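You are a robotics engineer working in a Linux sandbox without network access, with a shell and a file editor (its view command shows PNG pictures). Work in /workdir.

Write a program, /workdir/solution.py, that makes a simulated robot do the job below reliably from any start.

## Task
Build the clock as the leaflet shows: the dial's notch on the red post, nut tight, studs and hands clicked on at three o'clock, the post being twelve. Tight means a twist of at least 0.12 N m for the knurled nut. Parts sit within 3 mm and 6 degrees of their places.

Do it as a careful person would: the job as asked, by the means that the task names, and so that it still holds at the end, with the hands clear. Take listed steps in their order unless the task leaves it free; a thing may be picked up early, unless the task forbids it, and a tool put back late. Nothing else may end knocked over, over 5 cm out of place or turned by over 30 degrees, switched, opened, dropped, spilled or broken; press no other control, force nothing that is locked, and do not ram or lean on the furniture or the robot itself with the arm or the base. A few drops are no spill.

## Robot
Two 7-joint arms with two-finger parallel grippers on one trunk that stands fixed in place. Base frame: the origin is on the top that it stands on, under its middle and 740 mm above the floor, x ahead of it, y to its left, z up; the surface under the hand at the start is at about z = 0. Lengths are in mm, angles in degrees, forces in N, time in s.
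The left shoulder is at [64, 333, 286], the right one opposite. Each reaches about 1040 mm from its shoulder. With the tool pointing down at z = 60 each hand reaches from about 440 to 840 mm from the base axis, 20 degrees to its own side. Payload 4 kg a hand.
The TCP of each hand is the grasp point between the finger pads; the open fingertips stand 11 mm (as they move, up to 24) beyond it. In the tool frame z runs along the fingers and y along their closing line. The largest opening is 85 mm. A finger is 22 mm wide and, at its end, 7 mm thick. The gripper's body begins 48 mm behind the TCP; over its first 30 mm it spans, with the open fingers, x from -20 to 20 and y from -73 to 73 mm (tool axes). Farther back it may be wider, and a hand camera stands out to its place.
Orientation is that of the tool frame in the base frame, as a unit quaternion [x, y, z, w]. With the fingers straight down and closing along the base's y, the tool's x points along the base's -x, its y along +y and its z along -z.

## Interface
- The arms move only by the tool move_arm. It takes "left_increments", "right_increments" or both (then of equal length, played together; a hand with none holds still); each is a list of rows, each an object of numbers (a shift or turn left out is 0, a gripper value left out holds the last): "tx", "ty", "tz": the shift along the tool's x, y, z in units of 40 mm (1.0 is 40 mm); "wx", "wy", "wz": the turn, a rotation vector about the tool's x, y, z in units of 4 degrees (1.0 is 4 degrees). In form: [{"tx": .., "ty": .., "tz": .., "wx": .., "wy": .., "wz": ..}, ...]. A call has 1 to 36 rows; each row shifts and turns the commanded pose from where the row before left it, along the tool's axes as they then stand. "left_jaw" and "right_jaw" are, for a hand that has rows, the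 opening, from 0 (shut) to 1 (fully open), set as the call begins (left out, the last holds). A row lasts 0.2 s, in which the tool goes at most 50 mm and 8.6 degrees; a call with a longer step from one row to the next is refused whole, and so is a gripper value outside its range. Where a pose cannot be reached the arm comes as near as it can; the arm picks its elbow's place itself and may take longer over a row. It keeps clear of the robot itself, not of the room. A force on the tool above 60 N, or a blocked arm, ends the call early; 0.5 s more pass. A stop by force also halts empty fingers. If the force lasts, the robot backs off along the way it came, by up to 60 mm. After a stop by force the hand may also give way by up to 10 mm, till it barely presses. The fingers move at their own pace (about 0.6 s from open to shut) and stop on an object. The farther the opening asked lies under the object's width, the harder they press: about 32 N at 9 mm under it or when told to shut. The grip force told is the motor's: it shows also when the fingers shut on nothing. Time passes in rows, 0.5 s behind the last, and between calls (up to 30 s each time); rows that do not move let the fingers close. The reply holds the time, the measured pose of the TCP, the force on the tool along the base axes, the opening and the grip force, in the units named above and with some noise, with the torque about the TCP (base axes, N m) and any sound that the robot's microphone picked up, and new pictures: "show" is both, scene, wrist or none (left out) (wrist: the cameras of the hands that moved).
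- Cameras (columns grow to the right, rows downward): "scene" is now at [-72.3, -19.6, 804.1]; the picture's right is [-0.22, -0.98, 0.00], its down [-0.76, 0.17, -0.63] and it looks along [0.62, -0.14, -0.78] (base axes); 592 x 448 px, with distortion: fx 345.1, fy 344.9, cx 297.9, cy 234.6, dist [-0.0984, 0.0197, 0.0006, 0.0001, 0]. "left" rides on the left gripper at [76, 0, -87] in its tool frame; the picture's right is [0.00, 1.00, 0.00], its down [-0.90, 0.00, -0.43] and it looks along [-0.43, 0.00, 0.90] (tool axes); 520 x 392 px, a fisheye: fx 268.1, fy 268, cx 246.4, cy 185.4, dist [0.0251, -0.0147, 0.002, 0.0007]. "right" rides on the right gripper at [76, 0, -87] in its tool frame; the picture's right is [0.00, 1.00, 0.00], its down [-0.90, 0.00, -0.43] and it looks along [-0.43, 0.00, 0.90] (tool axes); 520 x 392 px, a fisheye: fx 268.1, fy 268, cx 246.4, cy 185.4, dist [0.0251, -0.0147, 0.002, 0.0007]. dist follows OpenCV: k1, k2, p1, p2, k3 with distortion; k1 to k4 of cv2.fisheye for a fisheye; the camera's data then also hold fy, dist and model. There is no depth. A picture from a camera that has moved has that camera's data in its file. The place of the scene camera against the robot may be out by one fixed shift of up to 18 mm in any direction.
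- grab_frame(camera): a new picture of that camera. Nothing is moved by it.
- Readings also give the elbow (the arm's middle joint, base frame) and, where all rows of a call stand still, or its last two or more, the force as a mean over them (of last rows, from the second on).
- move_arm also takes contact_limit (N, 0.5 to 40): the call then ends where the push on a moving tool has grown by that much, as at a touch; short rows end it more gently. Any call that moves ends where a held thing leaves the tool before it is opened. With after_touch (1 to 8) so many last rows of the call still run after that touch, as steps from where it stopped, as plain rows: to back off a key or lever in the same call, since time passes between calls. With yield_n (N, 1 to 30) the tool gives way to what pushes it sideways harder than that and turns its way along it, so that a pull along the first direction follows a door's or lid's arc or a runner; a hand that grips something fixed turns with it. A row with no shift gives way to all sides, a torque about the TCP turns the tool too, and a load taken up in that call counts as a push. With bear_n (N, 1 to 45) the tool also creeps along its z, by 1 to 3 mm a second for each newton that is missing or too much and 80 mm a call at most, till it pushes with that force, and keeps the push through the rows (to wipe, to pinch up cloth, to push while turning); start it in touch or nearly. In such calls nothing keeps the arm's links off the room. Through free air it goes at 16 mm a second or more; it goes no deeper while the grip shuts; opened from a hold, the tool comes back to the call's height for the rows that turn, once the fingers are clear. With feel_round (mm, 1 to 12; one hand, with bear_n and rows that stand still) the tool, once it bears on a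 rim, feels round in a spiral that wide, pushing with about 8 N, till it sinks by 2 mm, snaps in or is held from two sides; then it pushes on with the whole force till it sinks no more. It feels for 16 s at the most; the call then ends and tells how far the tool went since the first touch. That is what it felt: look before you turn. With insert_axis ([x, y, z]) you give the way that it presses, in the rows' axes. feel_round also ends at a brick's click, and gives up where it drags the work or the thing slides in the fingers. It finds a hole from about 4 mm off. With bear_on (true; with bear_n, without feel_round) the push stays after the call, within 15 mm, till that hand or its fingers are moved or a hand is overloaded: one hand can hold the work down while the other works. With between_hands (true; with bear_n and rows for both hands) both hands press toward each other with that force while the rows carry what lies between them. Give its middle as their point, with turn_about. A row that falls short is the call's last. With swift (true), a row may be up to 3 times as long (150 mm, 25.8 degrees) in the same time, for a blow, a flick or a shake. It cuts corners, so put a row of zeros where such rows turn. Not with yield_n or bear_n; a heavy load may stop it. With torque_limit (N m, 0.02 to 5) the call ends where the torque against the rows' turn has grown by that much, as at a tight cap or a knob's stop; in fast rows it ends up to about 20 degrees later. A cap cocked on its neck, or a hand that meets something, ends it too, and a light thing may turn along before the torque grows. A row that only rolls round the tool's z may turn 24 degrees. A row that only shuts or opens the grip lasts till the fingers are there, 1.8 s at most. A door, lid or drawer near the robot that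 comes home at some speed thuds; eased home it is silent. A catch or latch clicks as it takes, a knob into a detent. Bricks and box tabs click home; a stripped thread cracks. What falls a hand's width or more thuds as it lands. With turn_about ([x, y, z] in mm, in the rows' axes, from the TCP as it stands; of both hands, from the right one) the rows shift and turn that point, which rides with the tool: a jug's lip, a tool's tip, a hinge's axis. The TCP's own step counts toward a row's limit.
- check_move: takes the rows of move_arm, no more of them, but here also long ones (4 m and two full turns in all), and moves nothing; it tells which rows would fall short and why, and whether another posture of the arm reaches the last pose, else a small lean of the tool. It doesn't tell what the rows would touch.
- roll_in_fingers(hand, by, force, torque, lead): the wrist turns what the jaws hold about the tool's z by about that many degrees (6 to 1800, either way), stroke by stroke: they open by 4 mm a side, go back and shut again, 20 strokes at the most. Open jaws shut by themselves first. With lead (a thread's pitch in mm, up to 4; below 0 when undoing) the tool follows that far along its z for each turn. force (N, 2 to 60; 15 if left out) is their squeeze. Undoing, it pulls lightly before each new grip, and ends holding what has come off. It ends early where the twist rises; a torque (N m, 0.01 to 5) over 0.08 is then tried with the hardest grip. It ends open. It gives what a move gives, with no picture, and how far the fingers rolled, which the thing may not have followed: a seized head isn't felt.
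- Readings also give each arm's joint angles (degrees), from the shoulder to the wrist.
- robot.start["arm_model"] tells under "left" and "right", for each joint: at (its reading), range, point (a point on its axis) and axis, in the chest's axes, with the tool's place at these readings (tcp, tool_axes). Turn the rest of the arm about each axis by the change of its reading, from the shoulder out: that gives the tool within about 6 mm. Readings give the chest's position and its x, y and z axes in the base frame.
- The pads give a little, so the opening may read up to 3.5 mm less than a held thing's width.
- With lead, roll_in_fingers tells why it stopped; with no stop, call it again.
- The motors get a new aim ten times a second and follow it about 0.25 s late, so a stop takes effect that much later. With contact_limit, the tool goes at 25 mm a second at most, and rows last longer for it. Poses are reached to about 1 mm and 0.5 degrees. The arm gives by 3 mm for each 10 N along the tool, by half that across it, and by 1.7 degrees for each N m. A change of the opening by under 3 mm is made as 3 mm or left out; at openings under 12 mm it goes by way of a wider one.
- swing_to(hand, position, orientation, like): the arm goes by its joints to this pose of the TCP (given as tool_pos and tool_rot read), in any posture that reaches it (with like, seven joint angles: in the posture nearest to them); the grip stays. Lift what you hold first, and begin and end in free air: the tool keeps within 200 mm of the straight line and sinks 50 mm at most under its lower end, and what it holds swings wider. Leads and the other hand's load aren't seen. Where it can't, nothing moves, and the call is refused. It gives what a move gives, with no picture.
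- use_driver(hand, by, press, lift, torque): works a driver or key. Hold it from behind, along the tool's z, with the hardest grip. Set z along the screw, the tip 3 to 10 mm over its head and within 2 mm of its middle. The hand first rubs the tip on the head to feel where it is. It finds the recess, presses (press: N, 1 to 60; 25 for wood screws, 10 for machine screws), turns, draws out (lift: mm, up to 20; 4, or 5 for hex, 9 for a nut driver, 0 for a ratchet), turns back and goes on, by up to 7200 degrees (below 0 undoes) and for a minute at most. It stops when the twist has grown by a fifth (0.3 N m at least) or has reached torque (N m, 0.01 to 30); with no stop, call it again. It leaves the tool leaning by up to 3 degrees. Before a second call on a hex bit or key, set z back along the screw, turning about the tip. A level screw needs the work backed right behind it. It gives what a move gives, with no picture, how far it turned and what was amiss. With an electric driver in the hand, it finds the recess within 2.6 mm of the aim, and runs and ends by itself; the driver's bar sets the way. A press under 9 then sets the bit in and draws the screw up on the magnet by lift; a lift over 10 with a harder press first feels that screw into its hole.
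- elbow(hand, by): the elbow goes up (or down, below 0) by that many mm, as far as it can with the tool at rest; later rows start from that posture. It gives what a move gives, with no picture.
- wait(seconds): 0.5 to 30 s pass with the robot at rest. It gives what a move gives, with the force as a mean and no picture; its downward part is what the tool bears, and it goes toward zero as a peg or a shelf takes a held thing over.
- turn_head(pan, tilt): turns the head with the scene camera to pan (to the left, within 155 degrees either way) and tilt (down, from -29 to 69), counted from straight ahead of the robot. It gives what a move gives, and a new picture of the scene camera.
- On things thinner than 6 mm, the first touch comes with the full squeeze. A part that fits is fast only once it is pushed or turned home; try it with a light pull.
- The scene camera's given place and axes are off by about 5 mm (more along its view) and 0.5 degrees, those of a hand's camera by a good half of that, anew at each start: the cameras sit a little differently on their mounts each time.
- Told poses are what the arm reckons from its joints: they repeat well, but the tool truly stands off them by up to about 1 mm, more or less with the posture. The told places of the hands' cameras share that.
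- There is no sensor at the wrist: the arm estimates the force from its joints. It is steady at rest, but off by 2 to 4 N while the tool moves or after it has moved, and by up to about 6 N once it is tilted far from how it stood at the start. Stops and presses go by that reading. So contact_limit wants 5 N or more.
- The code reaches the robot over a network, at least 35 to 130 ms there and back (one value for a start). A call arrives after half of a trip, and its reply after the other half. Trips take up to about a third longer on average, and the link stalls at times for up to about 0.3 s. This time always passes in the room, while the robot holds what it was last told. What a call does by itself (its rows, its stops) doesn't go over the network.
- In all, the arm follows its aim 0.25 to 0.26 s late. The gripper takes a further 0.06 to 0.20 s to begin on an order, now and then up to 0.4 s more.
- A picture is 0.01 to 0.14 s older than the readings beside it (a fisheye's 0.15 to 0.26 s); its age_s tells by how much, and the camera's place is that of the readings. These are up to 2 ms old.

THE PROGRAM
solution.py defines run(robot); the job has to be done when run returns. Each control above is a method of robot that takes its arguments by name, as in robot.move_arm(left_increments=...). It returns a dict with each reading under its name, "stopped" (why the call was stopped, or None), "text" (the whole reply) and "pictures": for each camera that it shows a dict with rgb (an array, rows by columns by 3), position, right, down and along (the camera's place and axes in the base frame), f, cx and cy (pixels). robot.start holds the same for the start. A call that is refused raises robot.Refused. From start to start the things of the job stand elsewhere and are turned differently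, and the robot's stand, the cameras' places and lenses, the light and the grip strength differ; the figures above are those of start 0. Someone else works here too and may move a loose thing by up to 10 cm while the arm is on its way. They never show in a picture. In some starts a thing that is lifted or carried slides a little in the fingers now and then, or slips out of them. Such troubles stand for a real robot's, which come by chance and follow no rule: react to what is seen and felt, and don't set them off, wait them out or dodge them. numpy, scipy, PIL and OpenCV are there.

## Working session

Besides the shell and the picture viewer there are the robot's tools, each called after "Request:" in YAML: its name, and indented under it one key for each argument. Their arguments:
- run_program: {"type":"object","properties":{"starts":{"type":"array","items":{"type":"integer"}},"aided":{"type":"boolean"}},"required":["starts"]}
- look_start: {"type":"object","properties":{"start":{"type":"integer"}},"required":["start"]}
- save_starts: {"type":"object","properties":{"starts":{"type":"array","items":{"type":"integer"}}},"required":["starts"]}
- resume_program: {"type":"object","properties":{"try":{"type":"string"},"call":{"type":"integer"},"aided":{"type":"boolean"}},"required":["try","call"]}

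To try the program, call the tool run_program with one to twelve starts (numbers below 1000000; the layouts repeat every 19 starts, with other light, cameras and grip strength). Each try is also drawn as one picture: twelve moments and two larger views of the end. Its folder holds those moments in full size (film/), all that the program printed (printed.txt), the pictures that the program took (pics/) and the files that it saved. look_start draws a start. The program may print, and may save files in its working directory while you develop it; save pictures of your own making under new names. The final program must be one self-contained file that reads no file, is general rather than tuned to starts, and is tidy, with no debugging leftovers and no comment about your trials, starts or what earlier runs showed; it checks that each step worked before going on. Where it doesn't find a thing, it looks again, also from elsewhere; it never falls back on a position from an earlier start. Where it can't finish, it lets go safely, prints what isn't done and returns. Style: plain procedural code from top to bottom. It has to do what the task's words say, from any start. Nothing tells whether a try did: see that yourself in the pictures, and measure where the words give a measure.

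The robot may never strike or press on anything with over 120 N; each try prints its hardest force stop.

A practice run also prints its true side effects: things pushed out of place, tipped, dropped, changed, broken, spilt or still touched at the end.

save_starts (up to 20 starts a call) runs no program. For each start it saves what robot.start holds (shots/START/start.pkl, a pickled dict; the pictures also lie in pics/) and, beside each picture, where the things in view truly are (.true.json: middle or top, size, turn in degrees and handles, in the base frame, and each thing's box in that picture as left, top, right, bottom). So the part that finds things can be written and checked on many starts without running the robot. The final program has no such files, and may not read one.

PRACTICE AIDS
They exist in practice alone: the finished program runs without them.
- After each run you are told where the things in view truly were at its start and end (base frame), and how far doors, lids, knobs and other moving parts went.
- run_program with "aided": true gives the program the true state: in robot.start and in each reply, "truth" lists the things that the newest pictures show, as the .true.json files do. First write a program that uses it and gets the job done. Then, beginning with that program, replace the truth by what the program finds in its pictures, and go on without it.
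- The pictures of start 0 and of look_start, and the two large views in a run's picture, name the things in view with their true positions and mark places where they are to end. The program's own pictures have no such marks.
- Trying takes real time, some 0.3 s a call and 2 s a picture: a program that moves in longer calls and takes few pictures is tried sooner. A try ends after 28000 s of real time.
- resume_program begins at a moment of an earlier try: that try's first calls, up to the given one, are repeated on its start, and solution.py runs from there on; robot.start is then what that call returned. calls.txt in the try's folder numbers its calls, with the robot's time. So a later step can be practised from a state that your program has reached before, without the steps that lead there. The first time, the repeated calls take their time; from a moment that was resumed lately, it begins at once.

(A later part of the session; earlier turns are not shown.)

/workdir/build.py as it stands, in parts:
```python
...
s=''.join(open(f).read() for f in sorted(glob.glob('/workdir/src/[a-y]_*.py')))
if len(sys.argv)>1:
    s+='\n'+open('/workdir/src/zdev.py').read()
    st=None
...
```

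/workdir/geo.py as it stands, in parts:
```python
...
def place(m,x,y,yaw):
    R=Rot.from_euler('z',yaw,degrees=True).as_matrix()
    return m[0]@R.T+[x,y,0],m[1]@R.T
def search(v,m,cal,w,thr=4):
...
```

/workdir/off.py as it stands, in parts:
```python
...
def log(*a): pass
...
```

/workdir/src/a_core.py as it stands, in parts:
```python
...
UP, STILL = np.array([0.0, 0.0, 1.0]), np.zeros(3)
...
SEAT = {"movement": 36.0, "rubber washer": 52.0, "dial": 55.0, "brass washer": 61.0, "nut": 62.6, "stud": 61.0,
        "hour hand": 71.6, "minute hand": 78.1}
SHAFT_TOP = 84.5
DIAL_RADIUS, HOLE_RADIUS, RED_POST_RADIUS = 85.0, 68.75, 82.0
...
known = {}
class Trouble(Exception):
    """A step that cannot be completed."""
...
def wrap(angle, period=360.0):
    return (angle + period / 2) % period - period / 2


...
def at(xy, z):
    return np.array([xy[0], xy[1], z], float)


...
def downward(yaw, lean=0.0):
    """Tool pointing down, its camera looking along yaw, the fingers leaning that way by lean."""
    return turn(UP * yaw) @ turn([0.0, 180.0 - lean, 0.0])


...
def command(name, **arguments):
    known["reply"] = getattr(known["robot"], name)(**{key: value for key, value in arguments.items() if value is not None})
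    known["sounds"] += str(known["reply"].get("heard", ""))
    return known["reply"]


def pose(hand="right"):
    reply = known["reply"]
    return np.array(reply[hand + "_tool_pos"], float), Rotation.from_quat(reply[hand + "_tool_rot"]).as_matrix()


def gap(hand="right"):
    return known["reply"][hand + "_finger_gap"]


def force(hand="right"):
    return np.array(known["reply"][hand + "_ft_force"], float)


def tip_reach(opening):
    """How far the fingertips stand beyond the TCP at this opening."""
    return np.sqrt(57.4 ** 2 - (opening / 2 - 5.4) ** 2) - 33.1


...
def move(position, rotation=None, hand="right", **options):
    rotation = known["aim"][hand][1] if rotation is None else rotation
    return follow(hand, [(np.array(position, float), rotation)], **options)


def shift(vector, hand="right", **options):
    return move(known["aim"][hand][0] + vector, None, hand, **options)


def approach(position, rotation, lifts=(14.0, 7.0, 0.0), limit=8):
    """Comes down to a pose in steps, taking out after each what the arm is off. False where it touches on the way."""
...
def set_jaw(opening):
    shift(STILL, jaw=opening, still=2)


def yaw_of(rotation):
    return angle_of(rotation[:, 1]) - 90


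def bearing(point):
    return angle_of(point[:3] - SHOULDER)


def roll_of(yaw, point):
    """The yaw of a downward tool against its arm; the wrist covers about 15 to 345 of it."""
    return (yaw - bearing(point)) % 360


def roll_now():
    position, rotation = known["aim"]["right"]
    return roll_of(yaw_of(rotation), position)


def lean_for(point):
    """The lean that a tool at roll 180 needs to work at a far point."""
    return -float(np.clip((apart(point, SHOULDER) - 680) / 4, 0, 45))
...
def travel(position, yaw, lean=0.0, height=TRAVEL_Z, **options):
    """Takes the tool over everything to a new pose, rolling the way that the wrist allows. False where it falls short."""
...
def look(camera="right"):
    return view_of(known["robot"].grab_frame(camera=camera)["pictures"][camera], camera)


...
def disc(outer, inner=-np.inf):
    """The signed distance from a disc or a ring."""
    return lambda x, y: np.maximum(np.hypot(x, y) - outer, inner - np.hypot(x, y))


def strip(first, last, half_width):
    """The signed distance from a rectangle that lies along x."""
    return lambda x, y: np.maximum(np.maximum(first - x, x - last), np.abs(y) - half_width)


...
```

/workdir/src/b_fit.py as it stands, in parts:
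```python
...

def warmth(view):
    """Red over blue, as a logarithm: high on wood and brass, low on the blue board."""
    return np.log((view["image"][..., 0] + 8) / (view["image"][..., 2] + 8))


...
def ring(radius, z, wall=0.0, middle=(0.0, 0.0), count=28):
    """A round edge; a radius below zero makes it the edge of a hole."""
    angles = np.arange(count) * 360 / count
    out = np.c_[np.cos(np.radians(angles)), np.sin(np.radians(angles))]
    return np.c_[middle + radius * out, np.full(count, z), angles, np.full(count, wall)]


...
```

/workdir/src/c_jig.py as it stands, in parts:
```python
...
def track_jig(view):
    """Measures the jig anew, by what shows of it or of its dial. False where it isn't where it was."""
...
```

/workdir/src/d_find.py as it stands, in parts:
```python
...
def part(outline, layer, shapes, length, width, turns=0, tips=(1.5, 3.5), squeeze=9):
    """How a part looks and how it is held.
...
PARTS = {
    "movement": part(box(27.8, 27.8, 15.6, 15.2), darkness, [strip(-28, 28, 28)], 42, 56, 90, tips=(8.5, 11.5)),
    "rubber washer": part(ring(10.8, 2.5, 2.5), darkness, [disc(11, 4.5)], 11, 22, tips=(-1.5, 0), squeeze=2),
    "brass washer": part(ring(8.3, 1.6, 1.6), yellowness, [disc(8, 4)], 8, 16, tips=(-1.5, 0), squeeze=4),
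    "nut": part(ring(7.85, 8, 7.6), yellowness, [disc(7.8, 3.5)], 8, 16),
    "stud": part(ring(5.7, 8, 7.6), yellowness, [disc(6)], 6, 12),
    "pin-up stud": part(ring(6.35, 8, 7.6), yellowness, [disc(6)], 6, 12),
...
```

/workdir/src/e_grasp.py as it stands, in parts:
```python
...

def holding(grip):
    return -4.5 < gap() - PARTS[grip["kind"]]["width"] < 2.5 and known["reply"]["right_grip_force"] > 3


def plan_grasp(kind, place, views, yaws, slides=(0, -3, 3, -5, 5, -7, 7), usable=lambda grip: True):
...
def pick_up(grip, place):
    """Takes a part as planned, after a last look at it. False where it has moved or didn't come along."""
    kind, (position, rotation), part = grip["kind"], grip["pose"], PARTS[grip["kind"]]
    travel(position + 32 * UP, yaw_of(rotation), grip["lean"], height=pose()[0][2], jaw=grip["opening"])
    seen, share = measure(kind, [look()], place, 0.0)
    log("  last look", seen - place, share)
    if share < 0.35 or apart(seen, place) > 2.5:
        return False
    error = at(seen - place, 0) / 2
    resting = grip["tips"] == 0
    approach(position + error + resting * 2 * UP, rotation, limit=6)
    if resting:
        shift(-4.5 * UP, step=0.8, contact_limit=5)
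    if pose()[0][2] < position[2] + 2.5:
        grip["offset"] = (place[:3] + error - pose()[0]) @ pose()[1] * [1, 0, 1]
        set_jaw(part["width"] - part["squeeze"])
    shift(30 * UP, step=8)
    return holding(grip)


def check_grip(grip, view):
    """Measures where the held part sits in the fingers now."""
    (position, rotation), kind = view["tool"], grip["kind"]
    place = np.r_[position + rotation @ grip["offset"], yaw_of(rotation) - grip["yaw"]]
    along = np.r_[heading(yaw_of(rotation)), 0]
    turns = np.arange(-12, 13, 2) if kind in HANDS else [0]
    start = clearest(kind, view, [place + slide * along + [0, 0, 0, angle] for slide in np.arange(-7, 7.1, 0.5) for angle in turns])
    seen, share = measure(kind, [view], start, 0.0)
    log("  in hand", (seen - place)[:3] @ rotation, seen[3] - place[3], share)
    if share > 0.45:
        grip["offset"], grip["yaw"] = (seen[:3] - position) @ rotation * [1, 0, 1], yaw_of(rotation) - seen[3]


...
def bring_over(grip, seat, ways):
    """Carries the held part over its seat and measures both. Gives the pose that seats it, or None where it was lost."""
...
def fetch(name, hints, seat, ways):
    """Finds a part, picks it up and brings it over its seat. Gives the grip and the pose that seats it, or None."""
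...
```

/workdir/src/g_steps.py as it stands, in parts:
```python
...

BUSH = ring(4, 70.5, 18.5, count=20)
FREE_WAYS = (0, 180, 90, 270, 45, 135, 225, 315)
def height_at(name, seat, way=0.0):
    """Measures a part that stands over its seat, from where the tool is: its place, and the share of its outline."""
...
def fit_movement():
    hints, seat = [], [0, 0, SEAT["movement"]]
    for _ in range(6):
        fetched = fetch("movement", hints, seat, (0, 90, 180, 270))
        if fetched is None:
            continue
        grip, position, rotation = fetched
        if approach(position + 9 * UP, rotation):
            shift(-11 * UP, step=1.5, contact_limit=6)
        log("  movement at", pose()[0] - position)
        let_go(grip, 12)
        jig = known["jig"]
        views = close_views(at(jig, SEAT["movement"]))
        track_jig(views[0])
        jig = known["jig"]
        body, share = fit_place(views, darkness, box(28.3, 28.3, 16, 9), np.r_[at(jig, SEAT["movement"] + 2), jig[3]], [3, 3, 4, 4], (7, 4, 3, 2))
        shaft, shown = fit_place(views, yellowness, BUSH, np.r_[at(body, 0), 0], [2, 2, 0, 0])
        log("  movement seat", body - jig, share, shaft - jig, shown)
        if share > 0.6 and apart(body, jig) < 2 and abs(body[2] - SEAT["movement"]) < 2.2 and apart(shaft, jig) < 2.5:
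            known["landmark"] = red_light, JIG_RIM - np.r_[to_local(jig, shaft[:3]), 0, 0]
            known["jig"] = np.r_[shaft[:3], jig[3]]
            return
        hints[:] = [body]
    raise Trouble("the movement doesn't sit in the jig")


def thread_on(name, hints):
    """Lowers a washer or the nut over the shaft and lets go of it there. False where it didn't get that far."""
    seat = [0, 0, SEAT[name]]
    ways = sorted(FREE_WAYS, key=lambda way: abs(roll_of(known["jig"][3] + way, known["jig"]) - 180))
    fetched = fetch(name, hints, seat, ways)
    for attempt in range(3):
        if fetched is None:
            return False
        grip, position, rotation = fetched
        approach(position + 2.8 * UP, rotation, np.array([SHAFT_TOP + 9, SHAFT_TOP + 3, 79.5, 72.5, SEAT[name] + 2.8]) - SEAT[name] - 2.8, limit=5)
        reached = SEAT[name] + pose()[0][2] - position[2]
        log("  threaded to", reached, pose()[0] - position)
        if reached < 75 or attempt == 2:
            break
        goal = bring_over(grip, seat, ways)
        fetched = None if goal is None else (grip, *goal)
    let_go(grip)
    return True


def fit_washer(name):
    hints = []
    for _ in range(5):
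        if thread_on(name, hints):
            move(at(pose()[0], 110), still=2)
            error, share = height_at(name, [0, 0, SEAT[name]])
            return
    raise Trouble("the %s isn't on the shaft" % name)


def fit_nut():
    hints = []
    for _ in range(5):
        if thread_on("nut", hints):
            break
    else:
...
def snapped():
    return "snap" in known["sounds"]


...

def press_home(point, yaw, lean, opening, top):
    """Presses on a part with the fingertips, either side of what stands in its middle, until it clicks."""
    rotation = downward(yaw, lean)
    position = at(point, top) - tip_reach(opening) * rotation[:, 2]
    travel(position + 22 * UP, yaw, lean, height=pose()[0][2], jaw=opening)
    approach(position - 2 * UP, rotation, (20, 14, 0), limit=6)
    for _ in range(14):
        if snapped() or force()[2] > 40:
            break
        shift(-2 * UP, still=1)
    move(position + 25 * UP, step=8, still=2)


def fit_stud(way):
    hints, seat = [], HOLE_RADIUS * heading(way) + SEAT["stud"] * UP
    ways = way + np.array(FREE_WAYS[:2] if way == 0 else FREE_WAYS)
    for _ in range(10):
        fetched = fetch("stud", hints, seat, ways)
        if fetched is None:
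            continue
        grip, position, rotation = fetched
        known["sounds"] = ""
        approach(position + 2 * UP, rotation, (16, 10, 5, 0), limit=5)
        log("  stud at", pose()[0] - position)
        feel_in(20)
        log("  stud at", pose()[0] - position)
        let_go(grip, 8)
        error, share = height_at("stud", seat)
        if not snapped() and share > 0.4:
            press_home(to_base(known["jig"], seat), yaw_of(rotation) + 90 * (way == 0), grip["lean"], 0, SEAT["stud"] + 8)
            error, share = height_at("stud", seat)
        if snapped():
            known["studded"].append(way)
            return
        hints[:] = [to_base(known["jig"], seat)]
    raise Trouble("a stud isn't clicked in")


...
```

View /workdir/v/m.png

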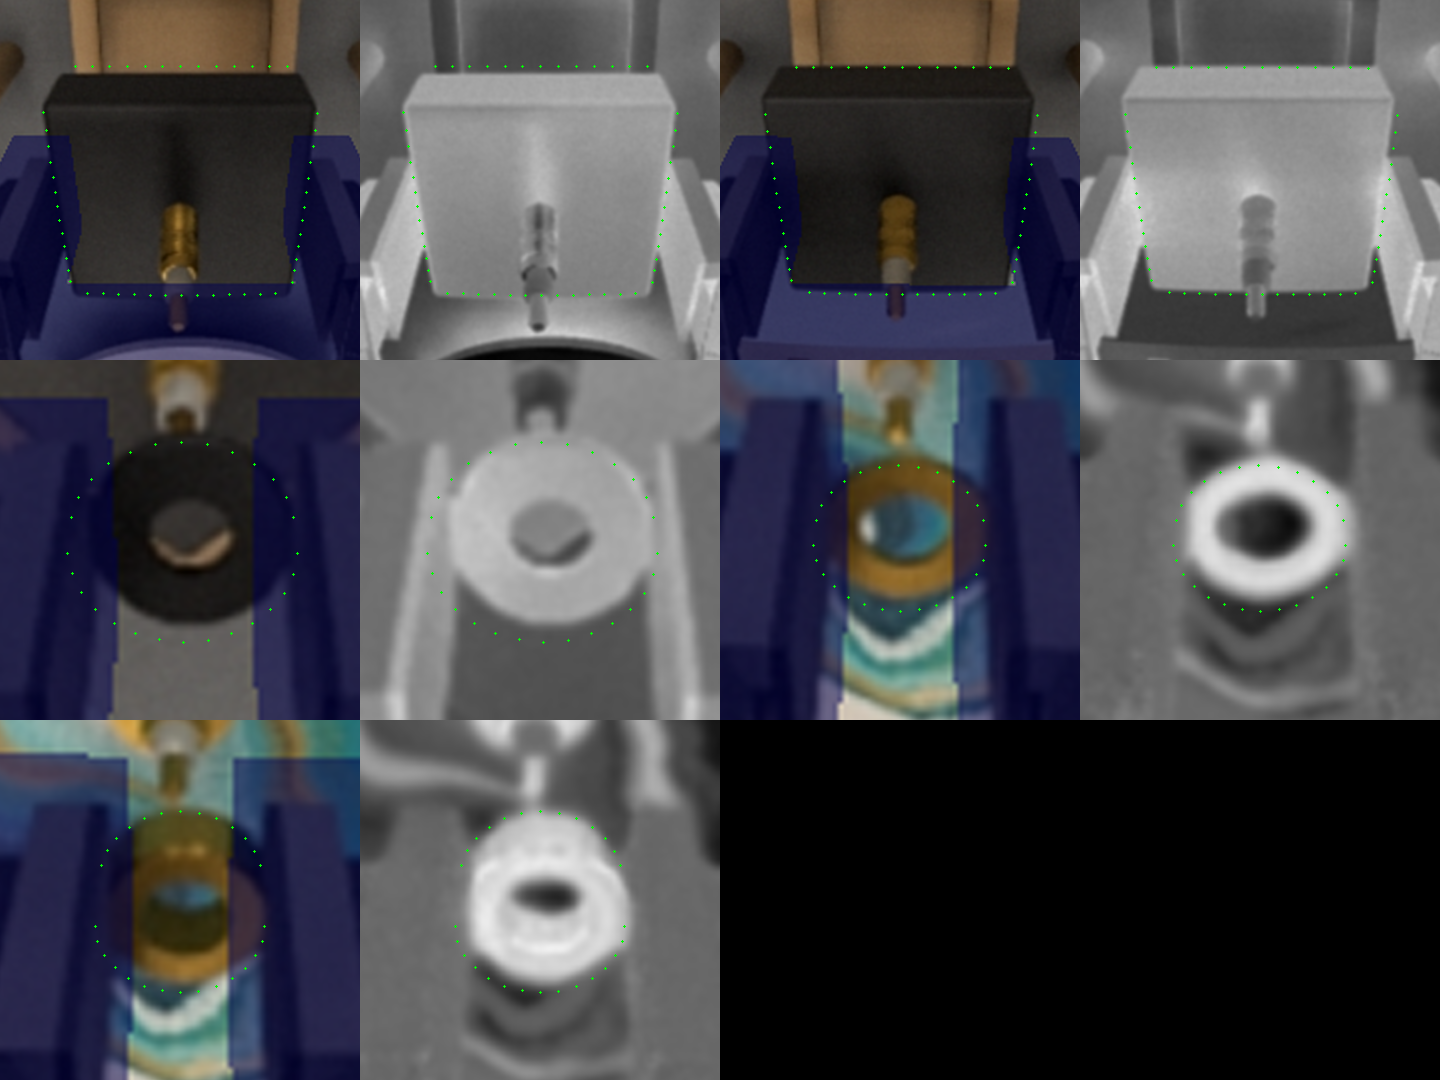

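```bash
cd /workdir && cat > ed.py <<'E'
"""ed(file, old, new): exact, unique replacement"""
def ed(f,a,b,n=1):
    f='/workdir/src/'+f; s=open(f).read()
    assert s.count(a)==n,(f,s.count(a),a[:60])
    open(f,'w').write(s.replace(a,b))
def edfun(f,name,new):
    import re
    f='/workdir/src/'+f; s=open(f).read()
    m=re.search(r'^def %s\(.*?(?=^\n\n\S|^\n\n\n|\Z)'%name,s,re.S|re.M); assert m,name
    open(f,'w').write(s[:m.start()]+new.strip('\n')+'\n'+s[m.end():])
E
python - <<'E'
from ed import *
edfun('a_core.py','roll_now','''
def roll_now():
    """The tool's roll, with the wrist joint telling which turn of it this is."""
    position, rotation = known["aim"]["right"]
    rough = known["reply"]["right_joint angles"][6] + 170
    return rough + wrap(roll_of(yaw_of(rotation), position) - rough)
''')
ed('b_fit.py','''def warmth(view):''','''def gleam(view):
    """High on the well lit top of a brass part, low on its wall."""
    return view["image"] @ [0.5, 0.5, -1] / np.sqrt(255 * np.median(view["image"]) + 1)


def warmth(view):''')
ed('d_find.py','tips=(-1.5, 0), squeeze=2)','tips=(-1.5, 0), squeeze=3)')
ed('d_find.py','''    "stud": part(''','''    "nut top": part(ring(7.6, 7), gleam, [disc(7.8, 3.5)], 8, 16),
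    "stud": part(''')
edfun('e_grasp.py','holding','''
def holding(grip):
    return -5 < gap() - PARTS[grip["kind"]]["width"] < 2.5 and known["reply"]["right_grip_force"] > 0.6
''')
ed('e_grasp.py','''        set_jaw(part["width"] - part["squeeze"])
    shift(30 * UP, step=8)
''','''        set_jaw(part["width"] - part["squeeze"])
    if not holding(grip):
        set_jaw(grip["opening"])
    shift(30 * UP, step=8)
''')
ed('e_grasp.py','''    log("  in hand", (seen - place)[:3] @ rotation, seen[3] - place[3], share)
''','''    log("  in hand", (seen - place)[:3] @ rotation, seen[3] - place[3], share, "true", true_offset(place) @ rotation)
''')
ed('g_steps.py','abs(body[2] - SEAT["movement"]) < 2.2','body[2] < SEAT["movement"] + 1')
edfun('g_steps.py','thread_on','''
def thread_on(name, hints):
    """Lowers a washer or the nut over the shaft and lets go of it. Gives the height that it got down to, or None."""
    seat = [0, 0, SEAT[name]]
    ways = sorted(FREE_WAYS, key=lambda way: abs(roll_of(known["jig"][3] + way, known["jig"]) - 180))
    fetched = fetch(name, hints, seat, ways)
    for attempt in range(3):
        if fetched is None:
            return None
        grip, position, rotation = fetched
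        last = SEAT[name] + 1.3 - min(grip["tips"], 0)
        approach(position + (last - SEAT[name]) * UP, rotation, np.array([SHAFT_TOP + 9, SHAFT_TOP + 3, 79.5, 72.5, last]) - last, limit=5)
        reached = SEAT[name] + pose()[0][2] - position[2]
        log("  threaded to", reached, pose()[0] - position)
        if not holding(grip):
            reached = SHAFT_TOP
            break
        if reached < 75 or attempt == 2:
            break
        goal = bring_over(grip, seat, ways)
        fetched = None if goal is None else (grip, *goal)
    let_go(grip, 10, 115)
    return reached
''')
edfun('e_grasp.py','let_go','''
def let_go(grip, spare, z):
    """Opens the fingers a little and lifts the tool to the height z."""
    set_jaw(PARTS[grip["kind"]]["width"] + spare)
    move(at(known["aim"]["right"][0], z), step=8, still=2)
''')
ed('g_steps.py','let_go(grip, 12)','let_go(grip, 12, 100)')
ed('g_steps.py','let_go(grip, 8)','let_go(grip, 8, 115)')
ed('g_steps.py','        let_go(grip)\n','        let_go(grip, 10, 130)\n')
edfun('g_steps.py','fit_washer','''
def fit_washer(name):
    hints = []
    for _ in range(5):
        reached = thread_on(name, hints)
        if reached is None:
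            continue
        error, share = height_at(name, [0, 0, SEAT[name]])
        if reached > BUSH_TOP - 3 and error[2] > 3 and share > 0.4:
            press_home(known["jig"], yaw_of(pose()[1]), 0, 11, SEAT[name] + 4, 6)
            error, share = height_at(name, [0, 0, SEAT[name]])
        if reached < BUSH_TOP - 3 or (error[2] < 3 and share > 0.3):
            return
    raise Trouble("the %s isn't on the shaft" % name)
''')
edfun('g_steps.py','fit_nut','''
def screw_down():
    """Rolls the nut down its thread until it resists with more than the twist asked for. False where it never does."""
    for _ in range(7):
        yaw = bearing(known["jig"]) + 180
        travel(at(known["jig"], 118), yaw, height=118, jaw=26)
        track_jig(look())
        approach(at(known["jig"], SEAT["nut"] + 4 + tip_reach(16)), downward(yaw), (16, 8, 0))
        reply = command("roll_in_fingers", hand="right", by=1800, force=20, torque=0.18, lead=0.75)
        known["aim"]["right"] = pose()
        move(at(pose()[0], 118), step=8, still=2)
        if "torque asked" in str(reply["stopped"]):
            return True
        error, share = height_at("nut top", [0, 0, SEAT["nut"]])
    return False


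def fit_nut():
    hints = []
    for _ in range(5):
        if thread_on("nut", hints) is None:
            continue
        error, share = height_at("nut top", [0, 0, SEAT["nut"]])
        if share > 0.4 and error[2] < 10 and screw_down():
            error, share = height_at("nut top", [0, 0, SEAT["nut"]])
            if error[2] < 2.5:
                return
    raise Trouble("the nut isn't tight")
''')
edfun('g_steps.py','press_home','''
def press_home(point, yaw, lean, opening, top, most=40):
    """Presses on a part with the fingertips, either side of what stands in its middle, until it clicks or is down at top."""
    rotation = downward(yaw, lean)
    position = at(point, top) - tip_reach(opening) * rotation[:, 2]
    start = max(position[2] + 22, 113)
    travel(at(position, start), yaw, lean, height=pose()[0][2], jaw=opening)
    approach(position, rotation, (start - position[2], start - position[2] - 3, 0), limit=6)
    for _ in range(14):
        if snapped() or force()[2] > most or pose()[0][2] < position[2] - 3:
            break
        shift(-2 * UP, still=1)
    log("  pressed to", pose()[0] - position, force())
    move(at(position, start + 3), step=8, still=2)
''')
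ed('g_steps.py','BUSH = ring(4, 70.5, 18.5, count=20)','BUSH = ring(4, BUSH_TOP, 18.5, count=20)')
ed('a_core.py','SHAFT_TOP = 84.5','BUSH_TOP, SHAFT_TOP = 70.5, 84.5')
open('/workdir/src/zdev.py','a').write('''def true_offset(place):
    T = [np.array(t["centre"]) - place[:3] for t in known.get("truth", [])]
    return min(T, key=lambda d: np.hypot(*d[:2]) + 0.3 * abs(d[2] - 5)) if T else np.zeros(3)
''')
open('/workdir/off.py','a').write('def true_offset(p): return np.zeros(3)\n')
E
python build.py full.py
```

```text
(no output)
```

Request:
run_program:
  starts: [0,7,12]
  aided: true

```text
start 0: the program ran to its end; ended at 233 s after 160 calls; force stops 0; side effects: none; picture: runs/020_start0/film.png
truly, at the start (base frame, mm): clock jig middle [583.0, -328.0, 38.0], turned 134.0 degrees; clock movement middle [527.0, -117.0, 30.0], turned -41.0 degrees; rubber washer middle [498.0, -69.0, 17.0], turned 134.0 degrees; poured dial middle [744.0, -485.0, 39.0], turned 99.0 degrees; brass washer middle [464.0, -33.0, 17.0], turned 134.0 degrees; knurled nut middle [523.0, -193.0, 10.0], turned 104.0 degrees; hour stud middle [431.0, -137.0, 13.0], turned -152.0 degrees; hour stud middle [543.0, -53.0, 13.0], turned 35.0 degrees; hour stud middle [491.0, -30.0, 13.0], turned 170.0 degrees; hour stud middle [474.0, 3.0, 13.0], turned 62.0 degrees; hour hand middle [417.0, -204.0, 21.0], turned 134.0 degrees; minute hand middle [371.0, -236.0, 21.0], turned 44.0 degrees; leaflet middle [471.0, -609.0, 133.0], turned 138.0 degrees; clock work board middle [603.0, -309.0, 18.0], turned 134.0 degrees
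truly, at the end (base frame, mm): clock jig middle [583.0, -328.0, 38.0], turned 134.0 degrees; clock movement middle [588.0, -324.0, 60.0], turned 134.0 degrees; rubber washer middle [587.0, -324.0, 54.0], turned 22.0 degrees; poured dial middle [588.0, -324.0, 58.0], turned 134.0 degrees; brass washer middle [588.0, -324.0, 69.0], turned 14.0 degrees; knurled nut middle [523.0, -193.0, 10.0], turned 104.0 degrees; hour stud middle [432.0, -137.0, 13.0], turned -152.0 degrees; hour stud middle [543.0, -53.0, 13.0], turned 35.0 degrees; hour stud middle [491.0, -30.0, 13.0], turned 170.0 degrees; hour stud middle [474.0, 3.0, 13.0], turned 62.0 degrees; hour hand middle [417.0, -204.0, 21.0], turned 134.0 degrees; minute hand middle [371.0, -236.0, 21.0], turned 44.0 degrees; clock work board middle [603.0, -309.0, 18.0], turned 134.0 degrees
Stopped: the brass washer is nowhere in sight ['movement', 'rubber washer', 'dial']

start 7: the program ran to its end; ended at 574 s after 273 calls; force stops 0; side effects: none; picture: runs/020_start7/film.png
truly, at the start (base frame, mm): clock jig middle [707.0, -456.0, 38.0], turned 134.0 degrees; clock movement middle [423.0, -214.0, 30.0], turned 50.0 degrees; rubber washer middle [623.0, -195.0, 17.0], turned 134.0 degrees; poured dial middle [868.0, -613.0, 39.0], turned 99.0 degrees; brass washer middle [589.0, -160.0, 17.0], turned 134.0 degrees; knurled nut middle [713.0, -301.0, 10.0], turned -158.0 degrees; hour stud middle [593.0, -272.0, 19.0], turned -46.0 degrees; hour stud middle [614.0, -151.0, 13.0], turned 163.0 degrees; hour stud middle [535.0, -247.0, 13.0], turned -64.0 degrees; hour stud middle [539.0, -105.0, 13.0], turned -38.0 degrees; hour hand middle [542.0, -331.0, 21.0], turned 134.0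 degrees; minute hand middle [496.0, -363.0, 21.0], turned 44.0 degrees; leaflet middle [483.0, -652.0, 133.0], turned 140.0 degrees; clock work board middle [728.0, -436.0, 18.0], turned 134.0 degrees
truly, at the end (base frame, mm): clock jig middle [706.0, -456.0, 38.0], turned 134.0 degrees; clock movement middle [711.0, -452.0, 60.0], turned -136.0 degrees; rubber washer middle [711.0, -452.0, 54.0], turned 23.0 degrees; poured dial middle [712.0, -452.0, 58.0], turned 133.0 degrees; knurled nut middle [711.0, -452.0, 66.0], turned 110.0 degrees; hour stud middle [593.0, -272.0, 19.0], turned -46.0 degrees; hour stud middle [759.0, -502.0, 62.0], turned 72.0 degrees; hour stud middle [662.0, -499.0, 62.0], turned -61.0 degrees; hour stud middle [757.0, -397.0, 67.0], turned -146.0 degrees; hour hand middle [542.0, -331.0, 21.0], turned 134.0 degrees; minute hand middle [496.0, -363.0, 21.0], turned 44.0 degrees; clock work board middle [728.0, -436.0, 18.0], turned 134.0 degrees; leaflet middle [483.0, -652.0, 133.0], turned 140.0 degrees
Stopped: the seat of the stud is out of reach ['movement', 'rubber washer', 'dial', 'brass washer', 'nut']

start 12: the program ran to its end; ended at 264 s after 190 calls; force stops 0; side effects: none; picture: runs/020_start12/film.png
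truly, at the start (base frame, mm): clock jig middle [613.0, -420.0, 38.0], turned 130.0 degrees; clock movement middle [661.0, -199.0, 30.0], turned -163.0 degrees; rubber washer middle [557.0, -143.0, 17.0], turned 135.0 degrees; poured dial middle [808.0, -557.0, 39.0], turned 100.0 degrees; brass washer middle [521.0, -108.0, 17.0], turned 135.0 degrees; knurled nut middle [555.0, -310.0, 10.0], turned 174.0 degrees; hour stud middle [595.0, -146.0, 13.0], turned -44.0 degrees; hour stud middle [440.0, -184.0, 13.0], turned -147.0 degrees; hour stud middle [518.0, -125.0, 12.0], turned 158.0 degrees; hour stud middle [397.0, -132.0, 13.0], turned 93.0 degrees; hour hand middle [477.0, -280.0, 21.0], turned 135.0 degrees; minute hand middle [432.0, -312.0, 21.0], turned 45.0 degrees; leaflet middle [461.0, -617.0, 133.0], turned 141.0 degrees
truly, at the end (base frame, mm): clock jig middle [613.0, -420.0, 38.0], turned 130.0 degrees; clock movement middle [618.0, -415.0, 60.0], turned 40.0 degrees; rubber washer middle [619.0, -415.0, 54.0], turned 19.0 degrees; poured dial middle [619.0, -416.0, 58.0], turned 130.0 degrees; brass washer middle [503.0, -133.0, 13.0], turned -111.0 degrees; knurled nut middle [555.0, -310.0, 10.0], turned 174.0 degrees; hour stud middle [595.0, -146.0, 13.0], turned -44.0 degrees; hour stud middle [440.0, -184.0, 13.0], turned -147.0 degrees; hour stud middle [518.0, -125.0, 12.0], turned 158.0 degrees; hour stud middle [397.0, -132.0, 13.0], turned 93.0 degrees; hour hand middle [477.0, -280.0, 21.0], turned 135.0 degrees; minute hand middle [432.0, -312.0, 21.0], turned 45.0 degrees; clock work board middle [665.0, -382.0, 18.0], turned 135.0 degrees; leaflet middle [461.0, -617.0, 133.0], turned 141.0 degrees
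Stopped: the brass washer is nowhere in sight ['movement', 'rubber washer', 'dial']
```

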